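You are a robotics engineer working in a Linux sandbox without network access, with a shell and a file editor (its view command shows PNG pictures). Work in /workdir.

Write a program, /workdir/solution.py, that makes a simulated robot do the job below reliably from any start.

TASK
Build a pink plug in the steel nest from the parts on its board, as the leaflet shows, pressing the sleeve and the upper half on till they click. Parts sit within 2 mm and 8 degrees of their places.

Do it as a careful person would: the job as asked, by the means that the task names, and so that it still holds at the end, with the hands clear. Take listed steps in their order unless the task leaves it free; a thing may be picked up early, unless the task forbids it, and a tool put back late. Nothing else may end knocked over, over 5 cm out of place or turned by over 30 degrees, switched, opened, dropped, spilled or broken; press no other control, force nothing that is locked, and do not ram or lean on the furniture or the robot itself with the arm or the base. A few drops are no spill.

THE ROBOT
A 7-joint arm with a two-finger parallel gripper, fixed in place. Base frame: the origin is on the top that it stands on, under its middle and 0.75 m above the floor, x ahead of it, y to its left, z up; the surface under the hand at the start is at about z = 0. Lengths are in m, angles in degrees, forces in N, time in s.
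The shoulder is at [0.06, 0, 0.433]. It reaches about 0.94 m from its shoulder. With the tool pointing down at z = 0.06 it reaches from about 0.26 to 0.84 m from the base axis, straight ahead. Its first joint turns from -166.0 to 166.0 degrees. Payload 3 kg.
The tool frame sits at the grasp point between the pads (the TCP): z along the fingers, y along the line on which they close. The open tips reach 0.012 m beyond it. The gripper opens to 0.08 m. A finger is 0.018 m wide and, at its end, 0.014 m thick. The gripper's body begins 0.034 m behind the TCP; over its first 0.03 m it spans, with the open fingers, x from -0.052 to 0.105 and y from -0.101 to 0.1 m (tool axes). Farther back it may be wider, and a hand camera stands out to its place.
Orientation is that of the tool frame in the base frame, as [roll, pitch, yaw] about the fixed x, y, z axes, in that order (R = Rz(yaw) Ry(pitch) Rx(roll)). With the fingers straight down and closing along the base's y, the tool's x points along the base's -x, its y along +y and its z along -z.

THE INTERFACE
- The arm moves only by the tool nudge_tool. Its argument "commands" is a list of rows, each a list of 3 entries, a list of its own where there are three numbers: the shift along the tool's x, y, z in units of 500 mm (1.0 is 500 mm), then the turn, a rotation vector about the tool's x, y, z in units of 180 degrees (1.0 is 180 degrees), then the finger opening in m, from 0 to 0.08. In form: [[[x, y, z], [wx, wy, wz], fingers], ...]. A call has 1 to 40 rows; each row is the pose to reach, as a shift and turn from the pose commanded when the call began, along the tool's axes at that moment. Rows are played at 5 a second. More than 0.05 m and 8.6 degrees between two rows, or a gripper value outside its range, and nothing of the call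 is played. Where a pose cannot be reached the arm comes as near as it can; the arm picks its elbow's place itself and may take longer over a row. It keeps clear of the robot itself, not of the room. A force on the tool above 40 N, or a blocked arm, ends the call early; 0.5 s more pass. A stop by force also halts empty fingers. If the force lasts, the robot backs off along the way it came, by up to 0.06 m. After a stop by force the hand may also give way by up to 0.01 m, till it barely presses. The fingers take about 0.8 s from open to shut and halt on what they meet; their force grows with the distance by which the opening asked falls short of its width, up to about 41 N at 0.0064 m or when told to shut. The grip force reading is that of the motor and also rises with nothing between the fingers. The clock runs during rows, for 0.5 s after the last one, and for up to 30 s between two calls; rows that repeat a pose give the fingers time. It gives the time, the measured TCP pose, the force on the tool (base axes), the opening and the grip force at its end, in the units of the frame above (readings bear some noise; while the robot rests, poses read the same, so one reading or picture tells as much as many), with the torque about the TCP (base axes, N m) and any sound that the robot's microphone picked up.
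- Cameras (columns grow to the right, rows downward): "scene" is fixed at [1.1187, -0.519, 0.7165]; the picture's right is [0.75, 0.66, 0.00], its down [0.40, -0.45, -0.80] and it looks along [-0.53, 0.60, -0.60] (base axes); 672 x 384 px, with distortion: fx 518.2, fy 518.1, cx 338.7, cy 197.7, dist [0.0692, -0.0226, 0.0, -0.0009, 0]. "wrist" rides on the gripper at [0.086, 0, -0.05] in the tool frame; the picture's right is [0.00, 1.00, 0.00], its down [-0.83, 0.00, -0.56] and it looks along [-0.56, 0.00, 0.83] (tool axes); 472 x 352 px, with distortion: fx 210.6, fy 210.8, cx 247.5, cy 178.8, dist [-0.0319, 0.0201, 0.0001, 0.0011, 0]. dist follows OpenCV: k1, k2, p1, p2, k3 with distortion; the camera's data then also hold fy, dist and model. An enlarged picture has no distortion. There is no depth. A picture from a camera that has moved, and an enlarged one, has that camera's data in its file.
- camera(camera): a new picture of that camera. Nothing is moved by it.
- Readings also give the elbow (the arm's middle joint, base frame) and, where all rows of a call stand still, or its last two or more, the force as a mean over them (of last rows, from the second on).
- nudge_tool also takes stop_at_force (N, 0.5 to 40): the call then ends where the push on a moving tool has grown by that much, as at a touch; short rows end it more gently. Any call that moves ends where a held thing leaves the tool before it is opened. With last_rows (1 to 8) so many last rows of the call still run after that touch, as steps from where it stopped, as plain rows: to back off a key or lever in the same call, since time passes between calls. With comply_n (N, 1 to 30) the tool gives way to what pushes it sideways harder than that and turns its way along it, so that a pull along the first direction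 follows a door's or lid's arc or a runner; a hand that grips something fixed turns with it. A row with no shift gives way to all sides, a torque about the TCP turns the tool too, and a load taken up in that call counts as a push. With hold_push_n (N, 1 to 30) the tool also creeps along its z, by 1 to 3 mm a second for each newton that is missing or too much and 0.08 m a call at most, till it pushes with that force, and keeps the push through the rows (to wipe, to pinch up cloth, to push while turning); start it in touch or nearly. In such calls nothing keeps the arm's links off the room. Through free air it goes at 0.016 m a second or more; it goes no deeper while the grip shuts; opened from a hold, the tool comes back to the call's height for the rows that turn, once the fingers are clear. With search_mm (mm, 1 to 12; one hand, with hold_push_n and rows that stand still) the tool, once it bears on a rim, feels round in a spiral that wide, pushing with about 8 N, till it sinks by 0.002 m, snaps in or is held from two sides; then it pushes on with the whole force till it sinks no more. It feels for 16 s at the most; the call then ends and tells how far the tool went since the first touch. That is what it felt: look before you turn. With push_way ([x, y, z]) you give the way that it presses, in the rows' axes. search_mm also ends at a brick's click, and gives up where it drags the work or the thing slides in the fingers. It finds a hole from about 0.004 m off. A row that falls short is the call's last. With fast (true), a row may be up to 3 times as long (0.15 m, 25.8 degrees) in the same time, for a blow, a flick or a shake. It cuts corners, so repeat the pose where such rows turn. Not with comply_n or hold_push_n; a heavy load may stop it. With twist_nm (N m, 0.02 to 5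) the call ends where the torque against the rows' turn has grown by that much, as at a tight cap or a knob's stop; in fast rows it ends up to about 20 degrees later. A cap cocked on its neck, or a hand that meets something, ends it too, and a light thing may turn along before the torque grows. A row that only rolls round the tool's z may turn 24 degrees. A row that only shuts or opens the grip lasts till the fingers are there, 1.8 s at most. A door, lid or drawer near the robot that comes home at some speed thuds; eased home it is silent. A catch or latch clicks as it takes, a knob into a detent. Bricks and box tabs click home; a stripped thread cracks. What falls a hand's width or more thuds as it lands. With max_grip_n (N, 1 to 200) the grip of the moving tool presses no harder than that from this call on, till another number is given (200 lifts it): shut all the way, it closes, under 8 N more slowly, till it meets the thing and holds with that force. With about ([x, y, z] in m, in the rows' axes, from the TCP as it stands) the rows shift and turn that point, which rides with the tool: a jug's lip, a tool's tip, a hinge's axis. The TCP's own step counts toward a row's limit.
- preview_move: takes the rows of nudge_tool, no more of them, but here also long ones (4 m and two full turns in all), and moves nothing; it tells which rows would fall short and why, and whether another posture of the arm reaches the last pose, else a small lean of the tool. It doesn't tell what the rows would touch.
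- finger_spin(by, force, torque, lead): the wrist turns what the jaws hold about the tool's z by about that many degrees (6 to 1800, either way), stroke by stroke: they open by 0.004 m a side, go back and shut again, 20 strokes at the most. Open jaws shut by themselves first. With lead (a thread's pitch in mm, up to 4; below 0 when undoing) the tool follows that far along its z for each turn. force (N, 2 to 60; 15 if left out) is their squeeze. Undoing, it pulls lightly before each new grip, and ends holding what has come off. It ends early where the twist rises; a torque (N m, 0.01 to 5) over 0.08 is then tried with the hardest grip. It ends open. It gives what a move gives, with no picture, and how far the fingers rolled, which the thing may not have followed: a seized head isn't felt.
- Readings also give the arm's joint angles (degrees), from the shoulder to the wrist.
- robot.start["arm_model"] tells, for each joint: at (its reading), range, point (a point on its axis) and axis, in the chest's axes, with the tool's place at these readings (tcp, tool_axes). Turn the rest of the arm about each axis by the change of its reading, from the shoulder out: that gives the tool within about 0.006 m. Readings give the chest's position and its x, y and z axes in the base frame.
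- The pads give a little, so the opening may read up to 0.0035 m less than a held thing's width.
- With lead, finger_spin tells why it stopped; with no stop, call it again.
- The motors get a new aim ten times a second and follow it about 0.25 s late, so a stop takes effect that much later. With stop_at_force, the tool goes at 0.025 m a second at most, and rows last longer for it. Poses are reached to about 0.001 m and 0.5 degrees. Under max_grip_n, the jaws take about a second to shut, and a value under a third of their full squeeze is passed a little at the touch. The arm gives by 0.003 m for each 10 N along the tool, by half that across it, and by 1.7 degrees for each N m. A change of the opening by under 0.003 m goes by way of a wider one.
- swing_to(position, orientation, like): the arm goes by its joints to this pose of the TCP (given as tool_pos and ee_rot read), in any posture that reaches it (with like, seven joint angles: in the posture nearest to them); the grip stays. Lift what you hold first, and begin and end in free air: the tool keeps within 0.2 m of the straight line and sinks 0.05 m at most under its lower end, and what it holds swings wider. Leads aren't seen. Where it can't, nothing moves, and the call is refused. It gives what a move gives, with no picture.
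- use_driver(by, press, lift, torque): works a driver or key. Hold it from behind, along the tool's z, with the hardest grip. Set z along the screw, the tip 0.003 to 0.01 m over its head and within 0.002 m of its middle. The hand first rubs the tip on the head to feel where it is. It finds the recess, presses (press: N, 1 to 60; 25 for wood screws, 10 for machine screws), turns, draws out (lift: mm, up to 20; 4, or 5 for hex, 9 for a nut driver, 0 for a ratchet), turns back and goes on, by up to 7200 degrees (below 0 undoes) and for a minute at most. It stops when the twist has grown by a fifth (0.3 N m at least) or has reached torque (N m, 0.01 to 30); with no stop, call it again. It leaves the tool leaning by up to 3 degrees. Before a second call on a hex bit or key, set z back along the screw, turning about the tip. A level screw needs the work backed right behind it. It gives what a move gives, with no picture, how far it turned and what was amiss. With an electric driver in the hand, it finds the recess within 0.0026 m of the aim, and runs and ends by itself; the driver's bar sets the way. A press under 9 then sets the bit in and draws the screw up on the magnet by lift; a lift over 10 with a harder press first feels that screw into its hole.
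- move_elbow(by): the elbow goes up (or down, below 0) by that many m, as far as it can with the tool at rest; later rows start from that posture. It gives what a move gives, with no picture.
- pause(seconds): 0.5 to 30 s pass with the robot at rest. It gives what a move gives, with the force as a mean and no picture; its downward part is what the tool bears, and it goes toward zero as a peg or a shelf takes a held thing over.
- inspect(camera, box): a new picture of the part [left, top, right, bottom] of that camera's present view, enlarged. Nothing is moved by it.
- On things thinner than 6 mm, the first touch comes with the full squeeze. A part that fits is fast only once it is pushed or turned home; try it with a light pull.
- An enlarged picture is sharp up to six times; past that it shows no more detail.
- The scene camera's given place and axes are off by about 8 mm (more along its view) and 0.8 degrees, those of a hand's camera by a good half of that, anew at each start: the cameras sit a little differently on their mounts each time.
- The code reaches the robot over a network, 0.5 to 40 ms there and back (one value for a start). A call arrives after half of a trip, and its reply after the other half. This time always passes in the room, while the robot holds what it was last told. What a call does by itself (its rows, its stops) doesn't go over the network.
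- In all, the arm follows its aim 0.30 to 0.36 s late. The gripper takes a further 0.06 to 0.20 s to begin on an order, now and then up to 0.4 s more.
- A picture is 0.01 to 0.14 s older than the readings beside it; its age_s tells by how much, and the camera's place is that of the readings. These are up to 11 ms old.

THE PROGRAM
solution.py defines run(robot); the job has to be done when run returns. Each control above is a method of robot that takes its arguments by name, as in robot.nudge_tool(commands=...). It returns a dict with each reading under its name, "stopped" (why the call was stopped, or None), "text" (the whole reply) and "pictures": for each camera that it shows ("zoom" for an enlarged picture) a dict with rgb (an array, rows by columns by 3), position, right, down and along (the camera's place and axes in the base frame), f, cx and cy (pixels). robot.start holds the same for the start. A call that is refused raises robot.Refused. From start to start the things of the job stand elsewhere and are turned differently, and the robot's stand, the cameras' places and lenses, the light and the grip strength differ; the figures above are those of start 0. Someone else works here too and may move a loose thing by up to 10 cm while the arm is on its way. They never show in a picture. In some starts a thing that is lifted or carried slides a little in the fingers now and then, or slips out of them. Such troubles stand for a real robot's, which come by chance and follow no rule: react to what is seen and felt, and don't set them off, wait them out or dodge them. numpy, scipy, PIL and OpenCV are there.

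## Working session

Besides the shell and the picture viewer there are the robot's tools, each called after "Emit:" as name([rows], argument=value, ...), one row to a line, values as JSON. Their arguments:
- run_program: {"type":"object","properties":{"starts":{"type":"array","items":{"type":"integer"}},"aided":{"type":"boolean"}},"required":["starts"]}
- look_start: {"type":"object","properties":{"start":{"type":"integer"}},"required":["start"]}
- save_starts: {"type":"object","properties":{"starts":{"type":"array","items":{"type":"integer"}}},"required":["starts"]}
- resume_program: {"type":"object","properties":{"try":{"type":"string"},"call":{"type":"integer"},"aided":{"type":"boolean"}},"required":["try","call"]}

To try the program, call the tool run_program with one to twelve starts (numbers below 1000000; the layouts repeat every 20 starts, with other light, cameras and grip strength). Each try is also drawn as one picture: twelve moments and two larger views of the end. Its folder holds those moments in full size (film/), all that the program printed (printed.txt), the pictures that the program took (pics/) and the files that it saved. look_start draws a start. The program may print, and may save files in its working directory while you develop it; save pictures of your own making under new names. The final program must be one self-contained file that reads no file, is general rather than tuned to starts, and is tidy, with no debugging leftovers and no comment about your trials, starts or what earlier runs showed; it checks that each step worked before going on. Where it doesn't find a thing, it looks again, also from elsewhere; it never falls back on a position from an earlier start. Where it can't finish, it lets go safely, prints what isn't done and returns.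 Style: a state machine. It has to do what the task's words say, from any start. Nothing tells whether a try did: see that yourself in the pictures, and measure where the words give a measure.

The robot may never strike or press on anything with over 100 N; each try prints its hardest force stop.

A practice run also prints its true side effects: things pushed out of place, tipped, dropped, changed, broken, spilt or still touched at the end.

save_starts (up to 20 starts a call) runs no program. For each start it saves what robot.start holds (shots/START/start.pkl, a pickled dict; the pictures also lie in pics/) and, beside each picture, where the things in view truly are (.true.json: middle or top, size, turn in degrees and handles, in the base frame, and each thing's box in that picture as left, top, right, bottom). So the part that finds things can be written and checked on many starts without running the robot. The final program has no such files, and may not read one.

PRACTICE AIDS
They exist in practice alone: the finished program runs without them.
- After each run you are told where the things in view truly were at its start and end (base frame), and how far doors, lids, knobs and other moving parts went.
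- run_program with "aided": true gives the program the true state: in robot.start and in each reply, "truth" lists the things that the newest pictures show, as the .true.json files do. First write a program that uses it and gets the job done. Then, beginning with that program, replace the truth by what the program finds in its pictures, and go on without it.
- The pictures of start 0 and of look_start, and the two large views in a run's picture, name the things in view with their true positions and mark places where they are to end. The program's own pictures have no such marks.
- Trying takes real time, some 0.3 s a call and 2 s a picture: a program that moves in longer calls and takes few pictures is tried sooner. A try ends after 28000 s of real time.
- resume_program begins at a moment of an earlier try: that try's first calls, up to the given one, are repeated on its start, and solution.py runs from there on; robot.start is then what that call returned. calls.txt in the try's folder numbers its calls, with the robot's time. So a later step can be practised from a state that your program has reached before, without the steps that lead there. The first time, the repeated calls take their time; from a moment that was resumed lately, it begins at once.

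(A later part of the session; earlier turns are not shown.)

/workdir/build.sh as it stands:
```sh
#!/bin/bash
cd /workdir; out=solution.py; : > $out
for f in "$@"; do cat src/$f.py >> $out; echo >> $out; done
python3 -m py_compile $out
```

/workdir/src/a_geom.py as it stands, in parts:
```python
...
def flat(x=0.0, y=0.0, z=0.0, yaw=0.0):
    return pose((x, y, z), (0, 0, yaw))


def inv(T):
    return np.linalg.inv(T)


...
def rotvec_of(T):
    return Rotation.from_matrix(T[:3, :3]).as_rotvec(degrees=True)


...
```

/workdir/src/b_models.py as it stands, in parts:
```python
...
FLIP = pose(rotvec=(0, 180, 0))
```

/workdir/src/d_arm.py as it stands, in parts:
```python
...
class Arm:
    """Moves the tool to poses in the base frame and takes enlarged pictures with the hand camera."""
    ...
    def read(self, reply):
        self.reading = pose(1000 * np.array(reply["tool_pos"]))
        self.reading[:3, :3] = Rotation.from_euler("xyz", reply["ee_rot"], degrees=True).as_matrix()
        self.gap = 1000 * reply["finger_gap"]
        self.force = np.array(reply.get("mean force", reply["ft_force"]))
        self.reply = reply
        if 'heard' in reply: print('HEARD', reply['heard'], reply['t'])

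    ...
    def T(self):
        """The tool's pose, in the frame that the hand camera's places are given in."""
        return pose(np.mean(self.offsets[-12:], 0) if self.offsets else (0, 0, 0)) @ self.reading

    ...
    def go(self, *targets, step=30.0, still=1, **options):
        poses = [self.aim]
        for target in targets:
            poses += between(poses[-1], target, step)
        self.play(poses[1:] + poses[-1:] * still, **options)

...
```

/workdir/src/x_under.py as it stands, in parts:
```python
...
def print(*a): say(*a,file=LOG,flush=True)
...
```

View /workdir/start0/pics/000_scene.png

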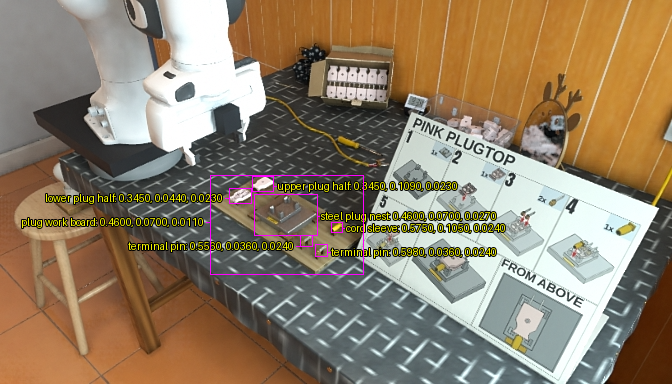

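View /workdir/start0/pics/000_wrist.png

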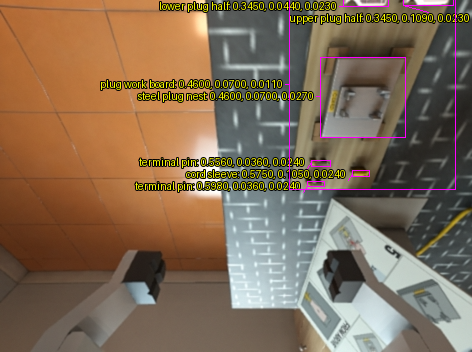

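```bash
cd /workdir && cat runs/016_start6/log.txt; cat runs/016_start7/log.txt; ls runs/013_start7; cat runs/013_start7/log.txt; cat dev.py mont.py
```

```text
still
[[0. 0. 0. 0. 0. 0.]
 [0. 0. 0. 0. 0. 0.]
 [0. 0. 0. 0. 0. 0.]]
tiny
[[ 0.6  1.3  1.2  1.3  1.2  1.3  1.2  1.3  1.2  1.3  1.2  1.3  1.2  1.3  1.2  1.3  1.7  1.9  1.8  1.9]
 [-0.8 -0.2 -0.2 -0.2 -0.2 -0.2 -0.2 -0.2 -0.2 -0.2 -0.2 -0.2 -0.2 -0.2 -0.2 -0.2  0.6  0.6  0.6  0.6]
 [-0.8 -1.9 -1.9 -1.9 -1.9 -1.9 -1.9 -1.9 -1.9 -1.9 -1.9 -1.9 -1.9 -1.9 -1.9 -1.9 -2.1 -2.  -2.  -2. ]]
still
[[ 1.9  1.9  1.9  1.9]
 [ 0.6  0.6  0.6  0.6]
 [-2.  -2.  -2.  -2. ]]
big
[[ 1.7  1.5 -0.5  0.6  2.3  0.3  1.6  0.5  2.1  1.6  3.8  2.5  2.4  0.5  1.2  1. ]
 [ 0.2 -0.7  2.2  1.7 -0.5 -1.  -0.9 -0.8 -0.1  0.5  0.   0.   1.   2.   1.4 -0.7]
 [-2.7 -1.9  2.   0.6 -0.4 -0.4 -0.9 -2.7 -3.8 -2.8 -1.6 -1.6 -1.3 -2.6 -2.9 -2. ]]
big long still
[[ 3.4  3.9  3.2  3.5  3.2  2.7  3.7  3.3  3.1  4.3  2.5  2.2]
 [-1.7 -1.3  0.   0.1  0.1 -1.9 -2.1 -3.  -3.  -1.5 -2.2 -2.6]
 [-3.8 -1.6 -1.4 -1.9 -2.2 -1.7 -1.5 -2.5 -1.  -3.3 -2.4 -4.5]]
hop
[[ 1.4  0.7  0.6  2.   2.1  0.8  1.   1.1  1.2  1.4  1.6  2.4  1.4  0.7  1.5  2.5]
 [-0.7 -1.1 -1.1  0.3  0.2  0.9 -0.5 -0.5  1.   1.   0.2 -0.2 -0.9  1.   0.2  1.2]
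 [-2.7 -1.9 -1.8 -1.5 -2.2 -1.5 -1.9 -2.  -2.1 -2.2 -2.1 -1.3 -2.4 -1.6 -1.7 -2. ]]
down1
[[ 1.3  1.5  1.4  1.6  1.4  2.8  1.2  1.9  2.1  1.4  1.5  0.9  0.6  1.5  1.4  1.4]
 [ 0.2  0.4  0.4  0.5  0.5  0.3  0.7 -0.3  1.2  0.6  0.6  1.3  1.5  0.7  0.6  0.6]
 [-2.  -1.9 -0.9 -2.2 -2.1 -2.4 -2.3 -2.4 -2.7 -2.4 -1.4 -1.7 -1.8 -1.7 -2.  -1. ]]
slow
[[ 1.1  2.4  2.   2.1  1.6  1.4  1.6  0.9  0.7  2.3  0.5  1.3]
 [ 0.1  0.   0.6  0.6 -0.1 -0.2  0.   0.4 -0.3  0.2 -0.2  0.7]
 [-1.7 -1.9 -2.3 -2.6 -2.  -1.3 -2.  -1.4 -1.2 -1.7 -1.6 -1.8]]
slow stop
[[ 1.2  1.8  2.2  2.3  1.4  1.4  1.5  0.5  2.4  1.3  1.2  0.4]
 [ 0.7  0.1  1.6 -0.5  0.3  0.2  0.3  1.   0.9  0.1 -0.2  0.5]
 [-2.  -1.8 -2.3 -2.7 -2.4 -2.  -2.7 -2.2 -1.6 -1.2 -1.7 -2. ]]
comply
[[ 0.5  0.4  0.7  1.1  0.3  0.9  1.   0.9  1.1  0.8  1.   0.8]
 [ 0.2  0.4  0.6 -0.1  0.7 -0.2  0.  -0.1  0.1  0.  -0.1  0. ]
 [-2.9 -2.3 -1.9 -2.8 -2.3 -2.1 -2.4 -1.9 -2.8 -2.4 -1.9 -2.8]]
one row
[[ 0.7  0.8  0.7  0.8  1.5  1.6  1.5  1.6  1.5  1.6  0.8  0.9  0.8  0.9  0.8  0.9]
 [ 0.   0.   0.   0.   0.9  0.9  0.9  0.9  0.9  0.9  1.7  1.6  1.6  1.6  1.6  1.6]
 [-2.7 -2.7 -2.7 -2.7 -2.9 -2.9 -2.9 -2.9 -2.9 -2.9 -2.6 -2.6 -2.6 -2.6 -2.6 -2.6]]
still
[[0.1 0.1 0.1 0.1 0.1 0.1]
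 [0.  0.  0.  0.  0.  0. ]
 [0.1 0.1 0.1 0.1 0.1 0.1]]
tiny
[[ 0.   0.1  0.7  0.8  0.5  0.6  0.5  0.3  0.1  0.2  0.1  0.2  0.2  0.3  0.1  0.7  0.6  0.7  0.   0.1]
 [ 0.   0.  -0.5 -0.5  0.8  0.8  0.8  0.   0.   0.   0.   0.   0.   0.   0.   0.8  0.8  0.8  0.   0. ]
 [ 0.1  0.1  0.1  0.2  0.8  0.8  0.8  0.9  0.9  0.9  0.9  0.9  0.9  0.9  0.9  0.7  0.7  0.7  0.7  0.7]]
still
[[0.1 0.1 0.1 0.1]
 [0.  0.  0.  0. ]
 [0.7 0.7 0.7 0.7]]
big
[[ 0.4  0.3  1.4  1.3  0.8  0.1  0.1  0.   0.  -0.5 -1.  -0.5  0.1 -1.1 -0.3 -0.4]
 [ 0.1 -0.4 -0.3  0.4  0.   0.3  0.   0.3 -0.4  0.1 -0.3 -0.4 -0.7  0.8  2.   1.1]
 [ 2.6  2.8  1.9  1.8  2.   1.8  2.4  1.6  1.4  1.2  0.1  0.7  0.3  0.2 -0.1  0.1]]
big long still
[[-0.5 -0.9  0.2  1.5  0.5 -0.4  0.  -0.6 -0.1 -0.3 -0.8 -1.2]
 [ 1.   0.4  0.1 -0.4  0.   0.  -0.6  0.1 -0.9 -1.5 -0.3  0.5]
 [ 0.8  1.7  1.9  1.   1.3  0.9  0.6  1.7  0.6  0.9  2.7  1.8]]
hop
[[-0.8  0.   1.2 -0.2 -0.1  0.6  0.6  0.6  0.4  0.9  0.1  0.2  0.2  0.6 -0.2 -0.4]
 [-0.6  0.2  0.3  0.1  0.1 -0.3 -0.3 -0.3 -0.2  0.4 -0.4 -0.2 -0.2  0.5 -0.4  1. ]
 [ 1.6  1.7  1.5  1.1  1.1  1.   0.9  0.6  0.6  0.4  0.5  1.1  1.   1.4  1.2  0.9]]
down1
[[0.4 0.2 0.2 0.2 0.1 0.5 0.5 0.3 0.3 0.3 0.1 0.8 0.9 0.1 0.3 0.2]
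 [0.2 0.4 0.3 0.5 0.4 0.4 0.4 0.4 0.6 0.5 0.5 1.3 1.3 0.5 0.6 0.6]
 [0.7 0.6 1.6 0.7 0.7 0.7 1.8 1.8 1.7 1.7 1.7 1.5 1.6 1.4 1.3 1.2]]
slow
[[-0.8  0.5  0.3  0.4  0.1  0.   0.3  0.1  0.   0.1  0.5  0.4]
 [ 0.2  0.6 -0.4  0.5 -0.6 -0.4 -0.2 -0.5 -0.3 -0.1  0.3  0.3]
 [ 1.3  1.5  1.   0.5  0.7  1.3  0.4  0.8  1.4  1.   1.5  2.3]]
slow stop
[[-0.1  0.1  0.5  0.7 -0.2 -0.1  0.5  0.   0.6 -0.2  0.1 -0.2]
 [-0.7  0.2  0.3 -0.3 -0.5 -0.2 -0.1  0.1  0.1 -0.4 -0.4 -0.1]
 [ 0.3  1.1  1.1  0.4  1.7  0.8  0.8  0.4  0.4  0.7  0.2  0.9]]
comply
[[ 0.2  0.   0.1  0.  -0.3 -0.2  0.  -0.1  0.1 -0.1  0.2  0. ]
 [-0.2 -0.1  0.4  0.3 -0.3 -0.5 -0.1 -0.2 -0.1 -0.2 -0.1  0.1]
 [ 1.1  1.7  1.1  1.6  0.8  1.6  0.9  1.4  1.5  1.1  1.5  0.9]]
one row
[[-0.1  0.  -0.1  0.  -0.1  0.  -0.1  0.7  0.6  0.4  0.3  0.4  0.3  0.4  0.3  0.4]
 [ 0.1  0.1  0.1  0.1  0.1  0.1  0.1 -0.5 -0.4  0.1 -0.1 -0.1 -0.1 -0.1 -0.1 -0.1]
 [ 1.   1.   1.   1.   1.   1.   1.   0.8  0.8  2.   1.8  1.8  1.8  1.8  1.8  1.8]]
calls.txt
film
film.png
log.txt
o001_nest.jpg
o002_fing.jpg
o003_nest.jpg
o004_nest.jpg
o005_nest.jpg
o006_low.jpg
o007_low.jpg
o008_low_held.jpg
o009_low_al.jpg
o010_low_al.jpg
o011_low.jpg
o012_pin.jpg
o013_pin.jpg
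o014_pin_held.jpg
o015_pin_al.jpg
o016_pin_al.jpg
o017_pin_al.jpg
o018_pin.jpg
o019_pin.jpg
o020_pin.jpg
o021_pin_held.jpg
o022_pin_al.jpg
o023_pin_al.jpg
o024_pin.jpg
o025_slv.jpg
o026_slv.jpg
o027_slv_held.jpg
o028_slv_al.jpg
o029_slv_al.jpg
o030_slv.jpg
o031_up.jpg
o032_up.jpg
o033_up_held.jpg
o034_up_al.jpg
o035_up_al.jpg
o036_up_al.jpg
o037_up.jpg
pics
printed.txt
scene.png
solution.py
wrist.png
   TRUTH 0 0.0 ('lower plug half', (0.345, 0.044, 0.023), 0.0, 0)
   TRUTH 0 0.0 ('terminal pin', (0.556, 0.036, 0.024), 0.0, 0)
   TRUTH 0 0.0 ('terminal pin', (0.598, 0.036, 0.024), 0.0, 0)
   TRUTH 0 0.0 ('cord sleeve', (0.575, 0.105, 0.024), 0.0, 0)
   TRUTH 0 0.0 ('upper plug half', (0.345, 0.109, 0.023), 0.0, 0)
   TRUTH 0 0.0 ('steel plug nest', (0.46, 0.07, 0.027), 0.0, 0)
   TRUTH 0 0.0 ('plug work board', (0.46, 0.07, 0.011), 0.0, 0)
[(0.39, 0), (0.36, 2), (0.36, -2), (0.33, 180)]
nest [463.91  73.22  11.27   0.03  -0.04  -0.09] 0.868252516010979
fingers 0.26246529817581177 [-2.64  2.06 -5.01 -0.   -0.   -0.  ]
mount [-1.98 -4.43  2.86  0.2  -0.08 -0.06] 0.8993963782696177
0 0.28 mount [-1.99 -4.54  2.92  0.13 -0.08 -0.06] nest [460.54  70.65   9.12   0.03  -0.02   0.05] 0.85
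-90 0.36 mount [-1.99 -4.61  3.01  0.07 -0.07 -0.03] nest [460.66  70.72   9.05   0.04  -0.05   0.03] 0.88
90 0.32 mount [-1.89 -4.54  3.05  0.09 -0.11  0.  ] nest [460.69  70.72   9.07   0.09  -0.02   0.01] 0.85
[array([0., 0., 0., 0., 0., 0.]), array([0., 0., 0., 0., 0., 0.]), array([ 0.01,  0.01,  0.  , -0.  ,  0.  ,  0.  ]), array([ 0.02,  0.04, -0.01, -0.  ,  0.  , -0.  ]), array([ 0.03, -0.  ,  0.04,  0.  ,  0.  ,  0.  ])]
low at [-114.85  -26.72   10.09   -0.     -0.     -0.01] 0.91
low at [-114.94  -26.31   10.02   -0.     -0.     -0.01] 0.87
  settle 5 [-0.47 -0.53  0.03]
 pre [-0.47 -0.53  0.03 -0.22  0.19  0.  ] [0.3 0.2 0.1]
   TRUTH 21 29.7 ('lower plug half', (0.345, 0.043, 0.023), 0.0, 0)
   TRUTH 21 29.7 ('upper plug half', (0.345, 0.108, 0.023), 0.0, 0)
 grip 27.400000000000002 18.2 [-0.04  0.12  0.03]
   TRUTH 22 31.0 ('lower plug half', (0.346, 0.044, 0.033), 0.0, 0)
   TRUTH 23 32.4 ('lower plug half', (0.346, 0.044, 0.069), 0.0, 0)
 lifted 27.400000000000002 18.3 [-0.28  0.25  0.26]
 held [ 0.54 -0.26 -0.07 -0.29  0.01 -0.02] 0.89
   TRUTH 25 34.6 ('lower plug half', (0.46, 0.071, 0.052), 0.0, 0)
 align 17 [ 0.01  2.5   0.18 -0.06  0.07  0.04] 0.81 0.84 held [   4.85   -0.01   13.74  126.99 -126.97   -0.49] F [ 0.15 -0.33 -0.09]
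   TRUTH 27 36.2 ('lower plug half', (0.46, 0.068, 0.052), 0.0, 0)
   TRUTH 28 37.6 ('lower plug half', (0.459, 0.067, 0.052), 0.0, 0)
   TRUTH 29 39.0 ('lower plug half', (0.46, 0.067, 0.052), 0.0, 0)
   TRUTH 30 40.5 ('lower plug half', (0.46, 0.069, 0.053), 0.0, 0)
   TRUTH 32 43.4 ('lower plug half', (0.46, 0.069, 0.051), 0.0, 0)
   TRUTH 34 46.2 ('lower plug half', (0.459, 0.068, 0.052), 0.0, 0)
   TRUTH 39 53.4 ('lower plug half', (0.46, 0.069, 0.052), 0.0, 0)
  settle 14 [ 0.09 -0.12  0.22]
 align 17 [-0.21 -0.14 -0.31  0.16  0.03 -0.03] 0.82 0.86 held [   4.88   -0.01   13.74  126.95 -126.93   -0.46] F [ 0.4 -0.2 -0.6]
   TRUTH 42 57.7 ('lower plug half', (0.46, 0.069, 0.038), 0.0, 0)
 down None 14 13.0 [0.06 0.03 0.01] False
   TRUTH 43 60.0 ('lower plug half', (0.46, 0.069, 0.035), 0.0, 0)
 down None 4 3.4 [0.11 0.07 1.92] True
low at [ 0.34 -1.39 21.95 -0.    0.   -0.04] 0.84
pin at [ 95.69 -34.82   9.99  -0.     0.     0.37] 0.9
pin at [ 95.62 -34.75   9.89  -0.     0.     0.41] 0.91
  settle 1 [-0.13  0.45 -0.14]
 pre [-0.13  0.45 -0.14  0.19  0.02  0.02] [1.1 1.1 0.7]
 grip 28.400000000000002 15.2 [ 0.16 -0.03 -0.01]
   TRUTH 55 75.2 ('terminal pin', (0.556, 0.037, 0.033), 0.0, 1)
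   TRUTH 56 76.6 ('terminal pin', (0.555, 0.037, 0.067), 0.0, 1)
 lifted 28.299999999999997 14.9 [-0.37  0.21  0.24]
 held [ 0.64  0.46 -0.23  0.56 -0.8  -0.12] 0.93
   TRUTH 58 78.7 ('terminal pin', (0.466, 0.091, 0.045), 0.0, 1)
 align 5 [-0.37  0.15  1.58  0.19  0.08 -0.14] 0.92 0.76 held [ -0.55  -0.09  17.14  -0.53 179.26  -1.33] F [ 0.43  0.15 -0.51]
   TRUTH 60 80.3 ('terminal pin', (0.468, 0.09, 0.044), 0.0, 1)
   TRUTH 61 81.7 ('terminal pin', (0.467, 0.091, 0.043), 0.0, 1)
   TRUTH 62 83.2 ('terminal pin', (0.466, 0.091, 0.044), 0.0, 1)
   TRUTH 63 84.6 ('terminal pin', (0.466, 0.091, 0.043), 0.0, 1)
   TRUTH 64 86.1 ('terminal pin', (0.467, 0.091, 0.044), 0.0, 1)
   TRUTH 65 87.5 ('terminal pin', (0.466, 0.09, 0.044), 0.0, 1)
   TRUTH 66 88.9 ('terminal pin', (0.466, 0.091, 0.042), 0.0, 1)
   TRUTH 67 90.4 ('terminal pin', (0.466, 0.091, 0.043), 0.0, 0)
   TRUTH 68 91.8 ('terminal pin', (0.465, 0.091, 0.043), 0.0, 1)
  settle 10 [0.04 0.2  0.02]
 align 5 [-0.21  0.12 -0.11 -0.1  -0.02  0.13] 0.91 0.74 held [ -0.62  -0.09  17.19  -0.45 179.26  -1.33] F [-0.5  0.7  0.4]
  settle 3 [ 0.02 -0.05  0.11]
 align 5 [ 0.11 -0.03 -0.22  0.08  0.    0.34] 0.94 0.66 held [ -0.67  -0.09  17.22  -0.47 179.25  -1.29] F [ 0.4  0.6 -0.4]
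   TRUTH 75 101.2 ('terminal pin', (0.466, 0.091, 0.039), 0.0, 1)
 down None 8 3.8 [0.3 0.6 0.3] True
   TRUTH 76 102.7 ('lower plug half', (0.46, 0.068, 0.035), 0.0, 0)
   TRUTH 76 102.7 ('terminal pin', (0.466, 0.091, 0.038), 0.0, 0)
pin at [ 6.13 20.55 23.99 -0.   -0.   -0.34] 0.88
pin at [137.7  -34.61   9.97   0.     0.     0.32] 0.91
pin at [137.94 -34.61   9.89  -0.     0.     0.37] 0.94
  settle 10 [ 0.39 -0.05  0.1 ]
 pre [ 0.39 -0.05  0.1  -0.01  0.02 -0.13] [-0.1 -0.6 -0.1]
   TRUTH 95 126.5 ('terminal pin', (0.598, 0.035, 0.024), 0.0, 0)
 grip 28.299999999999997 15.2 [0.19 0.14 0.12]
   TRUTH 96 127.7 ('terminal pin', (0.599, 0.035, 0.033), 0.0, 1)
   TRUTH 97 129.1 ('terminal pin', (0.6, 0.035, 0.068), 0.0, 1)
 lifted 28.299999999999997 14.6 [ 0.06 -0.08  0.44]
 held [ 0.19 -0.01 -0.9   1.15 -1.2  -0.12] 0.92
   TRUTH 99 131.6 ('terminal pin', (0.454, 0.091, 0.045), 0.0, 1)
 align 7 [ 0.25 -0.15 -0.69  0.1  -0.18 -0.03] 0.91 0.62 held [ -0.59  -0.03  17.58  -0.29 178.71  -1.79] F [ 0.22  0.12 -0.17]
   TRUTH 101 133.2 ('terminal pin', (0.453, 0.091, 0.045), 0.0, 1)
   TRUTH 104 137.5 ('terminal pin', (0.454, 0.092, 0.045), 0.0, 1)
   TRUTH 106 140.4 ('terminal pin', (0.453, 0.092, 0.045), 0.0, 1)
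   TRUTH 107 141.9 ('terminal pin', (0.453, 0.09, 0.045), 0.0, 1)
  settle 7 [-0.01 -0.36  0.59]
 align 7 [-0.15 -0.41 -0.53 -0.15  0.12 -0.14] 0.91 0.66 held [ -0.61  -0.05  17.59  -0.28 178.73  -1.82] F [-0.5  0.1  0.2]
   TRUTH 109 146.1 ('terminal pin', (0.453, 0.09, 0.039), 0.0, 1)
 down None 8 6.2 [-0.6  0.8  0.4] True
   TRUTH 110 147.7 ('terminal pin', (0.454, 0.091, 0.038), 0.0, 0)
pin at [-5.95 20.57 23.99  0.   -0.   -0.14] 0.79
slv at [114.98  34.69  14.75  -0.     0.    -0.  ] 0.94
slv at [115.07  34.42  14.78  -0.     0.    -0.05] 0.93
  settle 1 [-0.19  0.32 -0.08]
 pre [-0.19  0.32 -0.08 -0.01 -0.08 -0.14] [0.1 0.8 0.3]
 grip 22.4 14.9 [-0.14  0.07 -0.04]
   TRUTH 121 159.8 ('cord sleeve', (0.575, 0.105, 0.033), 0.0, 0)
   TRUTH 122 161.2 ('cord sleeve', (0.576, 0.105, 0.065), 0.0, 0)
 lifted 22.4 15.5 [-0.25  0.13  0.16]
 held [0.41 0.34 0.29 0.77 0.27 0.45] 0.95
   TRUTH 124 163.5 ('cord sleeve', (0.461, 0.041, 0.047), 0.0, 1)
 align 8 [ 0.44  1.71  0.2  -0.1   0.06 -0.31] 0.9 0.67 held [  -0.22    0.02   13.74   -0.41 -179.65    1.38] F [-0.08 -0.22 -0.33]
   TRUTH 126 165.1 ('cord sleeve', (0.459, 0.039, 0.047), 0.0, 1)
   TRUTH 128 167.9 ('cord sleeve', (0.46, 0.04, 0.047), 0.0, 1)
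   TRUTH 129 169.4 ('cord sleeve', (0.46, 0.039, 0.046), 0.0, 1)
   TRUTH 130 170.8 ('cord sleeve', (0.46, 0.039, 0.047), 0.0, 1)
  settle 6 [ 0.35  0.13 -0.41]
 align 8 [ 0.04 -0.01  0.26 -0.29 -0.08 -0.15] 0.92 0.65 held [  -0.19    0.01   13.74   -0.46 -179.62    1.29] F [-0.4  0.9  0.4]
   TRUTH 133 174.4 ('cord sleeve', (0.46, 0.039, 0.041), 0.0, 0)
 down None 5 4.4 [ 0.03 -0.07  0.22] False
   TRUTH 134 175.7 ('cord sleeve', (0.46, 0.039, 0.04), 0.0, 0)
  press 2.72 -0.16 None None
  press 2.32 1.51 None None
   TRUTH 136 178.1 ('cord sleeve', (0.46, 0.039, 0.039), 0.0, 0)
HEARD snap 178.1
  press 1.32 1.61 snap None
   TRUTH 137 179.6 ('lower plug half', (0.46, 0.069, 0.035), 1.0, 0)
slv at [  0.35 -30.53  29.92  -0.    -0.     0.1 ] 0.89
up at [-115.01   38.16   18.      0.06  180.      0.  ] 0.74
up at [-114.88   38.25   17.95    0.04  180.      0.  ] 0.71
  settle 6 [ 0.44 -0.53 -0.26]
 pre [ 0.44 -0.53 -0.26 -0.02 -0.01 -0.01] [ 0.5 -0.9  0.5]
   TRUTH 152 198.7 ('upper plug half', (0.345, 0.108, 0.023), 0.0, 1)
 grip 27.099999999999998 17.7 [ 0.06 -0.22  0.02]
   TRUTH 153 200.0 ('upper plug half', (0.346, 0.108, 0.032), 0.0, 1)
   TRUTH 154 201.4 ('upper plug half', (0.347, 0.108, 0.07), 0.0, 1)
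 lifted 27.099999999999998 18.2 [-0.18 -0.26  0.01]
 held [-0.64  0.02 -0.06  0.16  0.85  0.07] 0.81
   TRUTH 156 203.7 ('upper plug half', (0.461, 0.069, 0.053), 0.0, 0)
 align 9 [-0.32  0.84 -0.98  0.29  0.23 -0.07] 0.77 0.87 held [ 3.59 -0.1   6.08 -0.45  0.83 90.08] F [ 0.13 -0.29 -0.29]
   TRUTH 158 205.3 ('upper plug half', (0.46, 0.068, 0.051), 0.0, 1)
   TRUTH 159 206.7 ('upper plug half', (0.459, 0.068, 0.052), 0.0, 0)
   TRUTH 160 208.2 ('upper plug half', (0.46, 0.067, 0.051), 0.0, 0)
   TRUTH 161 209.6 ('upper plug half', (0.46, 0.069, 0.051), 0.0, 0)
   TRUTH 162 211.1 ('upper plug half', (0.46, 0.068, 0.051), 0.0, 0)
  settle 5 [0.23 0.07 0.43]
 align 9 [ 0.4  -0.02  0.71  0.01 -0.15  0.02] 0.75 0.86 held [ 3.62 -0.1   6.08 -0.41  0.83 90.08] F [ 0.1 -0.5 -0.2]
   TRUTH 164 212.6 ('upper plug half', (0.46, 0.069, 0.052), 0.0, 0)
   TRUTH 165 214.1 ('upper plug half', (0.461, 0.069, 0.053), 0.0, 1)
   TRUTH 166 215.5 ('upper plug half', (0.461, 0.068, 0.051), 0.0, 1)
   TRUTH 167 216.9 ('upper plug half', (0.461, 0.069, 0.052), 0.0, 0)
   TRUTH 169 219.8 ('upper plug half', (0.461, 0.068, 0.052), 0.0, 0)
   TRUTH 170 221.2 ('upper plug half', (0.46, 0.068, 0.052), 0.0, 0)
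  settle 11 [ 0.02 -0.08 -0.19]
 align 9 [-0.25 -0.18 -0.43 -0.18  0.16  0.2 ] 0.74 0.86 held [ 3.65 -0.1   6.08 -0.41  0.85 90.09] F [-0.9  0.4 -0.2]
   TRUTH 176 229.2 ('lower plug half', (0.46, 0.068, 0.035), 1.0, 0)
   TRUTH 176 229.2 ('upper plug half', (0.461, 0.069, 0.048), 0.0, 0)
 down None 5 4.8 [0.1  0.06 0.7 ] False
  press 4.7 0.55 None None
   TRUTH 178 231.7 ('upper plug half', (0.462, 0.069, 0.047), 0.0, 0)
  press 4.41 4.99 None None
   TRUTH 179 233.5 ('cord sleeve', (0.461, 0.039, 0.039), 0.0, 0)
   TRUTH 179 233.5 ('upper plug half', (0.462, 0.069, 0.047), 0.0, 2)
up at [  0.63  -2.12  37.73   0.66 180.     0.  ] 0.39
TROUBLE no up
import pickle,glob,os,sys
for _f in ('a_geom','b_models','c_fit'):
    exec(open(f'/workdir/src/{_f}.py').read())
from mont import mont
def load(path): return View(pickle.load(open(path,'rb')))
def overlay(sights,mount,scale=2,dots=True):
    if not isinstance(sights,list): sights=[sights]
    v=sights[0].view
    im=cv2.resize((v.rgb[:,:,::-1]*255).astype(np.uint8),None,fx=scale,fy=scale,interpolation=cv2.INTER_CUBIC)
    for s in sights:
        s.select(mount)
        if len(s.point)<5: continue
        uv=v.pixels(move(s.frame(mount)@s.guess.T,s.point))
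        off,w,_,_=s.measure(mount,0.15)
        for p,k in zip(uv,w):
            cv2.circle(im,tuple(((p+0.5)*scale*16-8).astype(int)),18 if scale>=2 else 10,(0,255,0) if k>0.15 else (255,0,0),-1,cv2.LINE_AA,4)
    return im
def show(T): return np.round(np.r_[T[:3,3],rotvec_of(T)],2)
np.set_printoptions(suppress=True,linewidth=160)
import sys,cv2,numpy as np
def mont(files,out,cols=2,scale=1.0):
    ims=[cv2.imread(f) if isinstance(f,str) else f for f in files]
    ims=[cv2.resize(i,None,fx=scale,fy=scale,interpolation=cv2.INTER_CUBIC) for i in ims]
    h=max(i.shape[0] for i in ims); w=max(i.shape[1] for i in ims)
    rows=(len(ims)+cols-1)//cols
    a=np.zeros((rows*h,cols*w,3),np.uint8)
    for k,i in enumerate(ims):
        a[k//cols*h:k//cols*h+i.shape[0],k%cols*w:k%cols*w+i.shape[1]]=i
    cv2.imwrite(out,a)
if __name__=='__main__':
    mont(sys.argv[4:],sys.argv[1],int(sys.argv[2]),float(sys.argv[3]))
```

```bash
cd /workdir && cat > src/x_small.py <<'EOF'
np.set_printoptions(suppress=True,linewidth=250)
def run(robot):
    a=Arm(robot); f=open('log.txt','w')
    a.go(flat(460,70,310)@FLIP,flat(460,70,90)@FLIP,still=3)
    T0=a.T; C=np.zeros(3)
    def seq(tag,calls,**kw):
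        nonlocal C; out=[]; t0=a.reply['t']
        for path in calls:
            a.read(robot.nudge_tool(commands=[[list(np.array(p)*(-1,1,-1)/500),[0,0,0],0.08] for p in path],**kw)); C=C+path[-1]
            out.append(np.r_[a.T[:3,3]-T0[:3,3]-C,rotvec_of(a.T@inv(T0))])
        out=np.array(out)
        print(tag,'dt',round((a.reply['t']-t0)/len(calls),1),'mean',out.mean(0).round(2),'sd',out.std(0).round(2),file=f); print(out.T[:3].round(1),file=f,flush=True)
    Z=(0,0,0)
    K=dict(comply_n=5)
    line=lambda d,n,still=1:[tuple(np.array(d)*k/n) for k in range(1,n+1)]+[d]*still
    seq('c still',[[Z]*3]*6,**K)
    seq('c x ramp .2',[[(0.2,0,0)]*3]*12,**K)
    seq('c y ramp .2',[[(0,0.2,0)]*3]*12,**K)
    seq('c z ramp .2',[[(0,0,0.2)]*3]*12,**K)
    seq('c z 3 in 3',[line((0,0,3*s),3) for s in (1,-1)*6],**K)
    seq('c z 5 in 12',[line((0,0,5*s),12) for s in (1,-1)*6],**K)
    seq('c z 5 in 12 stop',[line((0,0,5*s),12) for s in (1,-1)*6],stop_at_force=6,**K)
    seq('c z 10 in 4',[line((0,0,10*s),4,2) for s in (1,-1)*6],**K)
    seq('c z 30 in 2',[line((0,0,30*s),2,3) for s in (1,-1)*6],**K)
    seq('c x 30 in 2',[line((30*s,0,0),2,3) for s in (1,-1)*6],**K)
    seq('c z 5 in 12 n=30',[line((0,0,5*s),12) for s in (1,-1)*6],comply_n=30)
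    seq('c z 5 in 12 n=2',[line((0,0,5*s),12) for s in (1,-1)*6],comply_n=2)
    seq('plain z 5 in 12',[line((0,0,5*s),12) for s in (1,-1)*6])
    seq('c still',[[Z]*3]*6,**K)
    print(a.reply['text'],file=f)
EOF
./build.sh a_geom b_models c_fit d_arm x_small
```

```text
(no output)
```

Emit:
run_program(starts=[6,7])

```text
start 6: the program ran to its end; ended at 340 s after 157 calls; force stops 0; side effects: none; picture: runs/017_start6/film.png
truly, at the start (base frame, m): lower plug half middle [0.345, 0.044, 0.023], turned 0.0 degrees; terminal pin middle [0.556, 0.036, 0.024], turned 0.0 degrees; terminal pin middle [0.598, 0.036, 0.024], turned 0.0 degrees; cord sleeve middle [0.575, 0.105, 0.024], turned 0.0 degrees; upper plug half middle [0.345, 0.109, 0.023], turned 0.0 degrees; steel plug nest middle [0.46, 0.07, 0.027], turned 0.0 degrees; plug work board middle [0.46, 0.07, 0.011], turned 0.0 degrees; plug pin middle [0.484, 0.386, 0.002], turned -122.0 degrees; plug pin middle [0.468, 0.396, 0.002], turned 81.0 degrees
truly, at the end (base frame, m): lower plug half middle [0.345, 0.044, 0.023], turned 0.0 degrees; terminal pin middle [0.556, 0.036, 0.024], turned 0.0 degrees; terminal pin middle [0.598, 0.036, 0.024], turned 0.0 degrees; cord sleeve middle [0.575, 0.105, 0.024], turned 0.0 degrees; upper plug half middle [0.345, 0.109, 0.023], turned 0.0 degrees; steel plug nest middle [0.46, 0.07, 0.027], turned 0.0 degrees; plug work board middle [0.46, 0.07, 0.011], turned 0.0 degrees; yellow screwdriver middle [0.395, 0.404, 0.008], turned 4.0 degrees; socket box middle [0.642, 0.4, 0.019], turned 28.0 degrees; plug leaflet middle [0.859, 0.18, 0.133], turned 6.0 degrees

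start 7: the program ran to its end; ended at 336 s after 157 calls; force stops 0; side effects: none; picture: runs/017_start7/film.png
truly, at the start (base frame, m): lower plug half middle [0.345, 0.044, 0.023], turned 0.0 degrees; terminal pin middle [0.556, 0.036, 0.024], turned 0.0 degrees; terminal pin middle [0.598, 0.036, 0.024], turned 0.0 degrees; cord sleeve middle [0.575, 0.105, 0.024], turned 0.0 degrees; upper plug half middle [0.345, 0.109, 0.023], turned 0.0 degrees; steel plug nest middle [0.46, 0.07, 0.027], turned 0.0 degrees; plug work board middle [0.46, 0.07, 0.011], turned 0.0 degrees; stripped lead end middle [0.454, 0.357, 0.003], turned 15.0 degrees; plug pin middle [0.484, 0.386, 0.002], turned -122.0 degrees; plug pin middle [0.468, 0.396, 0.002], turned 81.0 degrees; yellow screwdriver middle [0.395, 0.404, 0.008], turned 4.0 degrees; socket box middle [0.642, 0.4, 0.019], turned 28.0 degrees; plug cover middle [0.544, 0.449, 0.004], turned 150.0 degrees
truly, at the end (base frame, m): lower plug half middle [0.345, 0.044, 0.023], turned 0.0 degrees; terminal pin middle [0.556, 0.036, 0.024], turned 0.0 degrees; terminal pin middle [0.598, 0.036, 0.024], turned 0.0 degrees; cord sleeve middle [0.575, 0.105, 0.024], turned 0.0 degrees; upper plug half middle [0.345, 0.109, 0.023], turned 0.0 degrees; steel plug nest middle [0.46, 0.07, 0.027], turned 0.0 degrees; plug work board middle [0.46, 0.07, 0.011], turned 0.0 degrees; yellow screwdriver middle [0.395, 0.404, 0.008], turned 4.0 degrees; socket box middle [0.642, 0.4, 0.019], turned 28.0 degrees; plug leaflet middle [0.847, 0.197, 0.133], turned 0.0 degrees
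```

```bash
cd /workdir && cat runs/017_start6/log.txt; grep -A0 dt runs/017_start7/log.txt; sed -n 5,16p runs/017_start7/log.txt
```

```text
c still dt 1.3 mean [0. 0. 0. 0. 0. 0.] sd [0. 0. 0. 0. 0. 0.]
[[0. 0. 0. 0. 0. 0.]
 [0. 0. 0. 0. 0. 0.]
 [0. 0. 0. 0. 0. 0.]]
c x ramp .2 dt 1.3 mean [ 0.45 -0.1   0.12  0.    0.    0.  ] sd [0.41 0.14 0.06 0.   0.   0.  ]
[[-0.2  1.   0.8  0.6  0.4  0.2 -0.  -0.2  1.   0.8  0.6  0.4]
 [ 0.   0.   0.   0.   0.   0.   0.   0.  -0.3 -0.3 -0.3 -0.3]
 [ 0.   0.1  0.1  0.1  0.1  0.1  0.1  0.1  0.1  0.2  0.2  0.2]]
c y ramp .2 dt 1.3 mean [ 0.5  -0.37  0.2   0.    0.    0.  ] sd [0.29 0.33 0.   0.   0.   0.  ]
[[ 0.4  0.4  0.4  1.1  1.   0.3  0.3  0.3  0.3  0.3  0.3  0.9]
 [-0.5 -0.7 -0.9 -0.3 -0.5  0.3  0.1 -0.1 -0.3 -0.5 -0.7 -0.3]
 [ 0.2  0.2  0.2  0.2  0.2  0.2  0.2  0.2  0.2  0.2  0.2  0.2]]
c z ramp .2 dt 1.3 mean [ 1.   -0.32  0.21  0.    0.    0.  ] sd [0.09 0.09 0.3  0.   0.   0.  ]
[[ 0.9  0.9  1.   1.   1.   1.   1.   1.1  1.1  1.1  1.1  0.8]
 [-0.3 -0.3 -0.4 -0.4 -0.4 -0.4 -0.4 -0.3 -0.2 -0.3 -0.3 -0.1]
 [ 0.1 -0.1  0.6  0.3  0.1 -0.1 -0.3  0.6  0.4  0.2 -0.   0.7]]
c z 3 in 3 dt 1.5 mean [ 0.77 -0.13  0.18  0.    0.    0.  ] sd [0.23 0.19 0.14 0.   0.   0.  ]
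[[ 0.9  0.9  0.6  1.   0.7  1.1  0.9  0.3  0.7  1.   0.5  0.6]
 [-0.3 -0.1  0.  -0.2  0.1  0.1 -0.2 -0.6  0.1 -0.1 -0.2 -0.2]
 [ 0.4  0.2  0.2 -0.   0.2  0.2  0.3  0.4  0.1  0.2  0.1 -0.1]]
c z 5 in 12 dt 3.3 mean [ 0.47 -0.04  0.35  0.    0.    0.  ] sd [0.32 0.33 0.36 0.   0.   0.  ]
[[ 0.3  0.7 -0.   0.5  0.9  0.5  0.7 -0.2  0.6  0.4  0.9  0.3]
 [-0.2  0.2  0.2  0.3 -0.2  0.7 -0.1 -0.1 -0.2 -0.5 -0.1 -0.5]
 [ 0.7  0.7  0.3  0.3 -0.   0.1 -0.3  0.8  0.8  0.7 -0.   0.1]]
c z 5 in 12 stop dt 3.3 mean [ 0.27 -0.18  0.25  0.    0.    0.  ] sd [0.25 0.27 0.3  0.   0.   0.  ]
[[ 0.1  0.4  0.3  0.2 -0.2  0.2 -0.   0.2  0.3  0.7  0.4  0.7]
 [-0.5 -0.5 -0.4 -0.2 -0.3  0.   0.1  0.3 -0.5 -0.1 -0.3  0.2]
 [-0.2  0.8  0.2  0.7  0.2  0.2 -0.2 -0.   0.5  0.4  0.1  0.3]]
c z 10 in 4 dt 1.9 mean [ 0.29 -0.14  0.17  0.    0.    0.  ] sd [0.24 0.19 0.28 0.   0.   0.  ]
[[ 0.3  0.1  0.2  0.4  0.5  0.3  0.1  0.3 -0.   0.9  0.4 -0. ]
 [ 0.  -0.2 -0.1 -0.7 -0.2 -0.2  0.1 -0.1 -0.1  0.  -0.1 -0.1]
 [ 0.1 -0.1  0.1  0.5  0.3  0.6 -0.  -0.   0.2  0.6 -0.4  0.2]]
c z 30 in 2 dt 1.7 mean [0.55 0.01 0.39 0.   0.   0.  ] sd [0.17 0.18 0.29 0.   0.   0.  ]
[[ 0.5  0.7  0.6  0.5  0.3  0.3  0.6  0.3  0.7  0.8  0.6  0.7]
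 [ 0.2  0.2  0.1  0.2  0.  -0.3 -0.3 -0.2  0.   0.1 -0.1  0.2]
 [ 0.5  0.4  0.3  0.7  0.7  0.4 -0.3  0.6  0.3  0.8  0.2  0.1]]
c x 30 in 2 dt 1.7 mean [ 0.4  -0.12  0.3   0.    0.    0.  ] sd [0.29 0.23 0.25 0.   0.   0.  ]
[[ 0.7  0.3  0.7  0.5  0.1  0.6  0.1  0.7  0.4  0.2 -0.2  0.7]
 [-0.7 -0.2 -0.3  0.1 -0.2 -0.2 -0.2  0.2 -0.1  0.1  0.   0. ]
 [-0.1  0.1  0.6  0.5 -0.1  0.3  0.5  0.5  0.1  0.1  0.5  0.6]]
c z 5 in 12 n=30 dt 3.3 mean [ 0.34 -0.04  0.2   0.    0.    0.  ] sd [0.26 0.34 0.23 0.   0.   0.  ]
[[ 0.2  0.6  0.5  0.5  0.8  0.2  0.6  0.3  0.4 -0.   0.1 -0.1]
 [ 0.   0.2  0.2  0.4 -0.3 -0.7  0.1 -0.5  0.2 -0.4  0.3  0. ]
 [ 0.2 -0.  -0.  -0.2  0.3  0.3  0.1 -0.   0.6  0.6  0.2  0.3]]
c z 5 in 12 n=2 dt 3.3 mean [ 0.28 -0.07  0.16  0.    0.    0.  ] sd [0.17 0.32 0.33 0.   0.   0.  ]
[[ 0.3  0.1  0.3  0.5  0.2  0.5 -0.   0.4  0.3  0.4 -0.   0.4]
 [ 0.7  0.1 -0.5 -0.4 -0.3 -0.3 -0.2 -0.1 -0.3  0.2  0.1  0.1]
 [ 0.1  0.1 -0.3  0.8  0.4  0.5  0.1 -0.  -0.  -0.1 -0.3  0.6]]
plain z 5 in 12 dt 3.3 mean [ 0.57 -0.24  0.59  0.    0.    0.  ] sd [0.52 0.54 0.37 0.   0.   0.  ]
[[ 0.8  1.   1.2 -0.   1.5  0.2  1.1  0.6 -0.  -0.1  0.5  0.1]
 [-1.  -0.6 -0.5 -0.6 -0.4 -0.3  0.  -0.7 -0.4  0.7  0.9  0. ]
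 [ 0.5  0.5 -0.3  0.7  0.7  1.1  0.6  0.7  0.5  0.2  1.2  0.7]]
c still dt 1.3 mean [0.1 0.  0.8 0.  0.  0. ] sd [0. 0. 0. 0. 0. 0.]
[[0.1 0.1 0.1 0.1 0.1 0.1]
 [0.  0.  0.  0.  0.  0. ]
 [0.8 0.8 0.8 0.8 0.8 0.8]]
t: 340.3
tool_pos: [0.4611, 0.0722, 0.095]
ee_rot: [-180.0, 0.0, -180.0]
ft_force: [0.6, -0.3, -0.2]
mean force: [-0.28, 0.01, 0.25]
moment: [0.03, 0.01, 0.01]
finger_gap: 0.0798
gripper_force: 0.0
joint angles: [11.0, 26.2, -0.3, 150.3, 2.3, 3.6, 8.5]
elbow: [0.2702, 0.0417, 0.6841]
joints allow a turn about the tool's z of: [160.0, -270.0]
chest position: [-0.0002, -0.0001, 0.4331]
chest axes: [[1.0, 0.0, 0.0], [0.0, 1.0, 0.0], [0.0, 0.0, 1.0]]
c still dt 1.2 mean [0.1 0.  0.1 0.  0.  0. ] sd [0. 0. 0. 0. 0. 0.]
--
c x ramp .2 dt 1.2 mean [0.15 0.15 0.08 0.   0.   0.  ] sd [0.34 0.27 0.06 0.   0.   0.  ]
--
c y ramp .2 dt 1.2 mean [ 0.34 -0.04 -0.16  0.    0.    0.  ] sd [0.2  0.31 0.05 0.   0.   0.  ]
--
c z ramp .2 dt 1.2 mean [ 0.74  0.27 -0.18  0.    0.    0.  ] sd [0.05 0.12 0.29 0.   0.   0.  ]
--
c z 3 in 3 dt 1.4 mean [0.68 0.35 0.01 0.   0.   0.  ] sd [0.08 0.12 0.3  0.   0.   0.  ]
--
c z 5 in 12 dt 3.2 mean [ 0.52  0.08 -0.06  0.    0.    0.  ] sd [0.31 0.22 0.28 0.   0.   0.  ]
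--
c z 5 in 12 stop dt 3.2 mean [ 0.67  0.13 -0.09  0.    0.    0.  ] sd [0.19 0.27 0.37 0.   0.   0.  ]
--
c z 10 in 4 dt 1.8 mean [ 0.47  0.16 -0.12  0.    0.    0.  ] sd [0.15 0.21 0.19 0.   0.   0.  ]
--
c z 30 in 2 dt 1.6 mean [0.06 0.27 0.12 0.   0.   0.  ] sd [0.23 0.19 0.31 0.   0.   0.  ]
--
c x 30 in 2 dt 1.6 mean [ 0.2   0.27 -0.02  0.    0.    0.  ] sd [0.29 0.2  0.31 0.   0.   0.  ]
--
c z 5 in 12 n=30 dt 3.2 mean [0.52 0.31 0.02 0.   0.   0.  ] sd [0.2  0.23 0.34 0.   0.   0.  ]
--
c z 5 in 12 n=2 dt 3.2 mean [ 0.5  -0.   -0.06  0.    0.    0.  ] sd [0.18 0.24 0.42 0.   0.   0.  ]
--
plain z 5 in 12 dt 3.2 mean [ 0.33 -0.06 -0.07  0.    0.    0.  ] sd [0.37 0.27 0.34 0.   0.   0.  ]
--
c still dt 1.2 mean [ 0.5  0.  -0.3  0.   0.   0. ] sd [0. 0. 0. 0. 0. 0.]
c x ramp .2 dt 1.2 mean [0.15 0.15 0.08 0.   0.   0.  ] sd [0.34 0.27 0.06 0.   0.   0.  ]
[[-0.1 -0.3 -0.1  0.8  0.6  0.4  0.2  0.  -0.2  0.1 -0.1  0.5]
 [ 0.   0.   0.6  0.2  0.2  0.2  0.2  0.2  0.2 -0.3 -0.3  0.6]
 [ 0.1  0.1  0.1  0.1  0.1  0.1  0.1  0.1  0.1  0.1  0.1 -0.1]]
c y ramp .2 dt 1.2 mean [ 0.34 -0.04 -0.16  0.    0.    0.  ] sd [0.2  0.31 0.05 0.   0.   0.  ]
[[ 0.5  0.5  0.5  0.5  0.5  0.1  0.2  0.2  0.1  0.2  0.1  0.7]
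 [ 0.4  0.2 -0.  -0.2 -0.4  0.4  0.2 -0.  -0.2 -0.4 -0.6  0.1]
 [-0.1 -0.1 -0.1 -0.1 -0.1 -0.2 -0.2 -0.2 -0.2 -0.2 -0.2 -0.2]]
c z ramp .2 dt 1.2 mean [ 0.74  0.27 -0.18  0.    0.    0.  ] sd [0.05 0.12 0.29 0.   0.   0.  ]
[[ 0.7  0.7  0.8  0.8  0.8  0.8  0.8  0.7  0.7  0.7  0.7  0.7]
 [ 0.1  0.1  0.2  0.2  0.2  0.2  0.2  0.4  0.4  0.4  0.4  0.4]
 [-0.4 -0.6  0.3  0.1 -0.1 -0.3 -0.5  0.3 -0.  -0.1 -0.3 -0.5]]
```

```bash
cd /workdir && tail -n 14 runs/013_start4/log.txt; echo; tail -n 12 runs/013_start13/log.txt; echo; tail -n 12 runs/013_start12/log.txt; tail -n 5 runs/013_start12/calls.txt | cut -c1-400; ls runs/013_start8/pics | head -60 | tr '\n' ' '; cat runs/005_start11/printed.txt | head -40 | cut -c1-300
```

```text
low at [-0.5  -1.43 21.97 -0.   -0.   -0.19] 0.81
pin at [ 95.62 -34.77  10.    -0.    -0.     0.33] 0.88
pin at [ 96.02 -34.81   9.99  -0.    -0.     0.39] 0.88
  settle 4 [-0.47  0.22  0.25]
 pre [-0.47  0.22  0.25  0.12  0.09  0.02] [-0.8 -0.3  0.4]
 grip 28.2 14.1 [-0.11 -0.06  0.04]
   TRUTH 42 58.7 ('terminal pin', (0.556, 0.036, 0.034), 0.0, 0)
   TRUTH 43 60.1 ('terminal pin', (0.556, 0.035, 0.069), 0.0, 0)
 lifted 28.2 13.9 [-0.27 -0.31  0.12]
 held [ 0.47  0.13 -0.2   0.32 -0.78  0.38] 0.92
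   TRUTH 45 62.0 ('terminal pin', (0.545, 0.046, 0.013), 0.0, 7)
   STOP 45 stopped in row 7: the held thing left the tool; the commanded pose is now the measured one
 align 5 [-0.37  1.11  6.47 -0.31  0.12 -0.04] 0.86 0.76 held [ -0.17  -0.12  16.52   0.72 179.17  -0.48] F [ 1.3   0.89 -1.24]
TROUBLE lost pin

[array([0., 0., 0., 0., 0., 0.]), array([0., 0., 0., 0., 0., 0.]), array([ 0.02,  0.02,  0.03,  0.  ,  0.  , -0.  ]), array([-0.03,  0.04,  0.05, -0.  , -0.  ,  0.  ]), array([ 0.  ,  0.05, -0.01, -0.  , -0.  , -0.  ])]
low at [-115.19  -26.33   10.12   -0.      0.     -0.01] 0.88
low at [-115.23  -26.5     9.97    0.      0.     -0.  ] 0.88
  settle 1 [-0.27 -0.57  0.19]
 pre [-0.27 -0.57  0.19  0.27  0.12 -0.24] [-0.2 -0.2  0.1]
   TRUTH 17 25.8 ('lower plug half', (0.346, -0.006, 0.023), 0.0, 0)
 grip 27.400000000000002 17.6 [ 0.1  -0.04  0.16]
   TRUTH 18 27.1 ('lower plug half', (0.345, -0.006, 0.033), 0.0, 0)
   STOP 19 stopped in row 4: the held thing left the tool; the commanded pose is now the measured one
 lifted 0.2 23.0 [-0.11 -0.12  0.33]
 held [ 0.66  0.16  0.27 -0.11 -1.73 -4.17] 0.26
TROUBLE not held low

0 0.37 mount [5.23 5.91 3.29 0.27 0.2  0.15] nest [275.48 374.5    8.18   0.19   0.06  44.68] 0.81
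-90 0.35 mount [ 4.41  5.47  3.45 -0.03  0.73  0.1 ] nest [275.09 374.53   8.91   0.16   0.03  44.9 ] 0.86
90 0.33 mount [ 4.67  5.56  3.55 -0.01  0.6   0.18] nest [275.18 374.5    8.86   0.13   0.1   44.81] 0.88
[array([0., 0., 0., 0., 0., 0.]), array([0., 0., 0., 0., 0., 0.]), array([ 0.03, -0.05,  0.01,  0.01,  0.  ,  0.  ]), array([ 0.08,  0.08,  0.01, -0.01,  0.01, -0.  ]), array([ 0.05,  0.03,  0.03, -0.  ,  0.  ,  0.  ])]
low at [-114.96  -27.17    9.86    0.     -0.     -0.  ] 0.91
low at [-114.9   -27.01    9.84   -0.     -0.     -0.01] 0.9
  settle 14 [ -0.61  -0.28 -37.23]
 pre [ -0.61  -0.28 -37.23  -0.06  -0.05  -0.1 ] [ 0.3 -0.5  0.3]
 grip 0.0 6.0 [ 0.    0.02 -0.04]
 lifted 0.0 5.7 [0.27 0.12 0.02]
 held [ 0.93 -0.18 -0.32 -1.36 -3.45 -0.15] 0.29
TROUBLE not held low
32 38.2 s nudge_tool
33 38.2 s inspect
34 39.8 s nudge_tool
35 39.8 s camera
36 39.9 s camera
000_scene.json 000_scene.png 000_wrist.json 000_wrist.png 002_zoom.json 002_zoom.png 005_zoom.json 005_zoom.png 006_zoom.json 006_zoom.png 008_zoom.json 008_zoom.png 012_zoom.json 012_zoom.png 015_zoom.json 015_zoom.png 017_zoom.json 017_zoom.png 028_zoom.json 028_zoom.png 030_zoom.json 030_zoom.png 036_zoom.json 036_zoom.png 047_zoom.json 047_zoom.png 052_zoom.json 052_zoom.png 062_zoom.json 062_zoom.png 065_zoom.json 065_zoom.png 067_zoom.json 067_zoom.png 080_zoom.json 080_zoom.png 083_zoom.json 083_zoom.png 086_zoom.json 086_zoom.png 092_zoom.json 092_zoom.png 095_zoom.json 095_zoom.png 097_zoom.json 097_zoom.png 107_zoom.json 107_zoom.png 109_zoom.json 109_zoom.png 118_zoom.json 118_zoom.png 123_zoom.json 123_zoom.png 125_zoom.json 125_zoom.png 140_zoom.json 140_zoom.png 142_zoom.json 142_zoom.png low 0 would fall short: row 2 (row 2: the arm would meet the robot's body; short by 0.022 m and 0.0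 degrees; no clear posture reaches the last pose from here; it does with the tool turned by [11.0, 11.0, 0.0] degrees about the base axes) ['stopped', 'text', 'would fall short', 'truth', 'pictures']
low 90 would fall short: row 1, 2 (row 1: the arm would meet the robot's body; short by 0.01 m and 0.0 degrees; no clear posture reaches the last pose from here) 
low 180 would fall short: row 2 (row 2: the arm would meet the robot's body; short by 0.026 m and 0.0 degrees; no clear posture reaches the last pose from here; it does with the tool turned by [11.0, -11.0, 0.0] degrees about the base axes) 
low -90 would fall short: row 1, 2 (row 1: the arm would meet the robot's body; short by 0.028 m and 35.0 degrees; no clear posture reaches the last pose from here; it does with the tool turned by [21.0, 21.0, 0.0] degrees about the base axes) 
up 0 would fall short: row 2 (row 2: the arm would meet the robot's body; short by 0.022 m and 0.0 degrees; no clear posture reaches the last pose from here; it does with the tool turned by [0.0, 15.0, 0.0] degrees about the base axes) 
up 90 would fall short: row 2 (row 2: the arm would meet the robot's body; short by 0.037 m and 0.0 degrees; no clear posture reaches the last pose from here; it does with the tool turned by [0.0, 15.0, 0.0] degrees about the base axes) 
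up 180 every row is in reach 
up -90 would fall short: row 1, 2 (row 1: the arm would meet the robot's body; short by 0.037 m and 46.0 degrees; no clear posture reaches the last pose from here; it does with the tool turned by [0.0, 15.0, 0.0] degrees about the base axes) 
```

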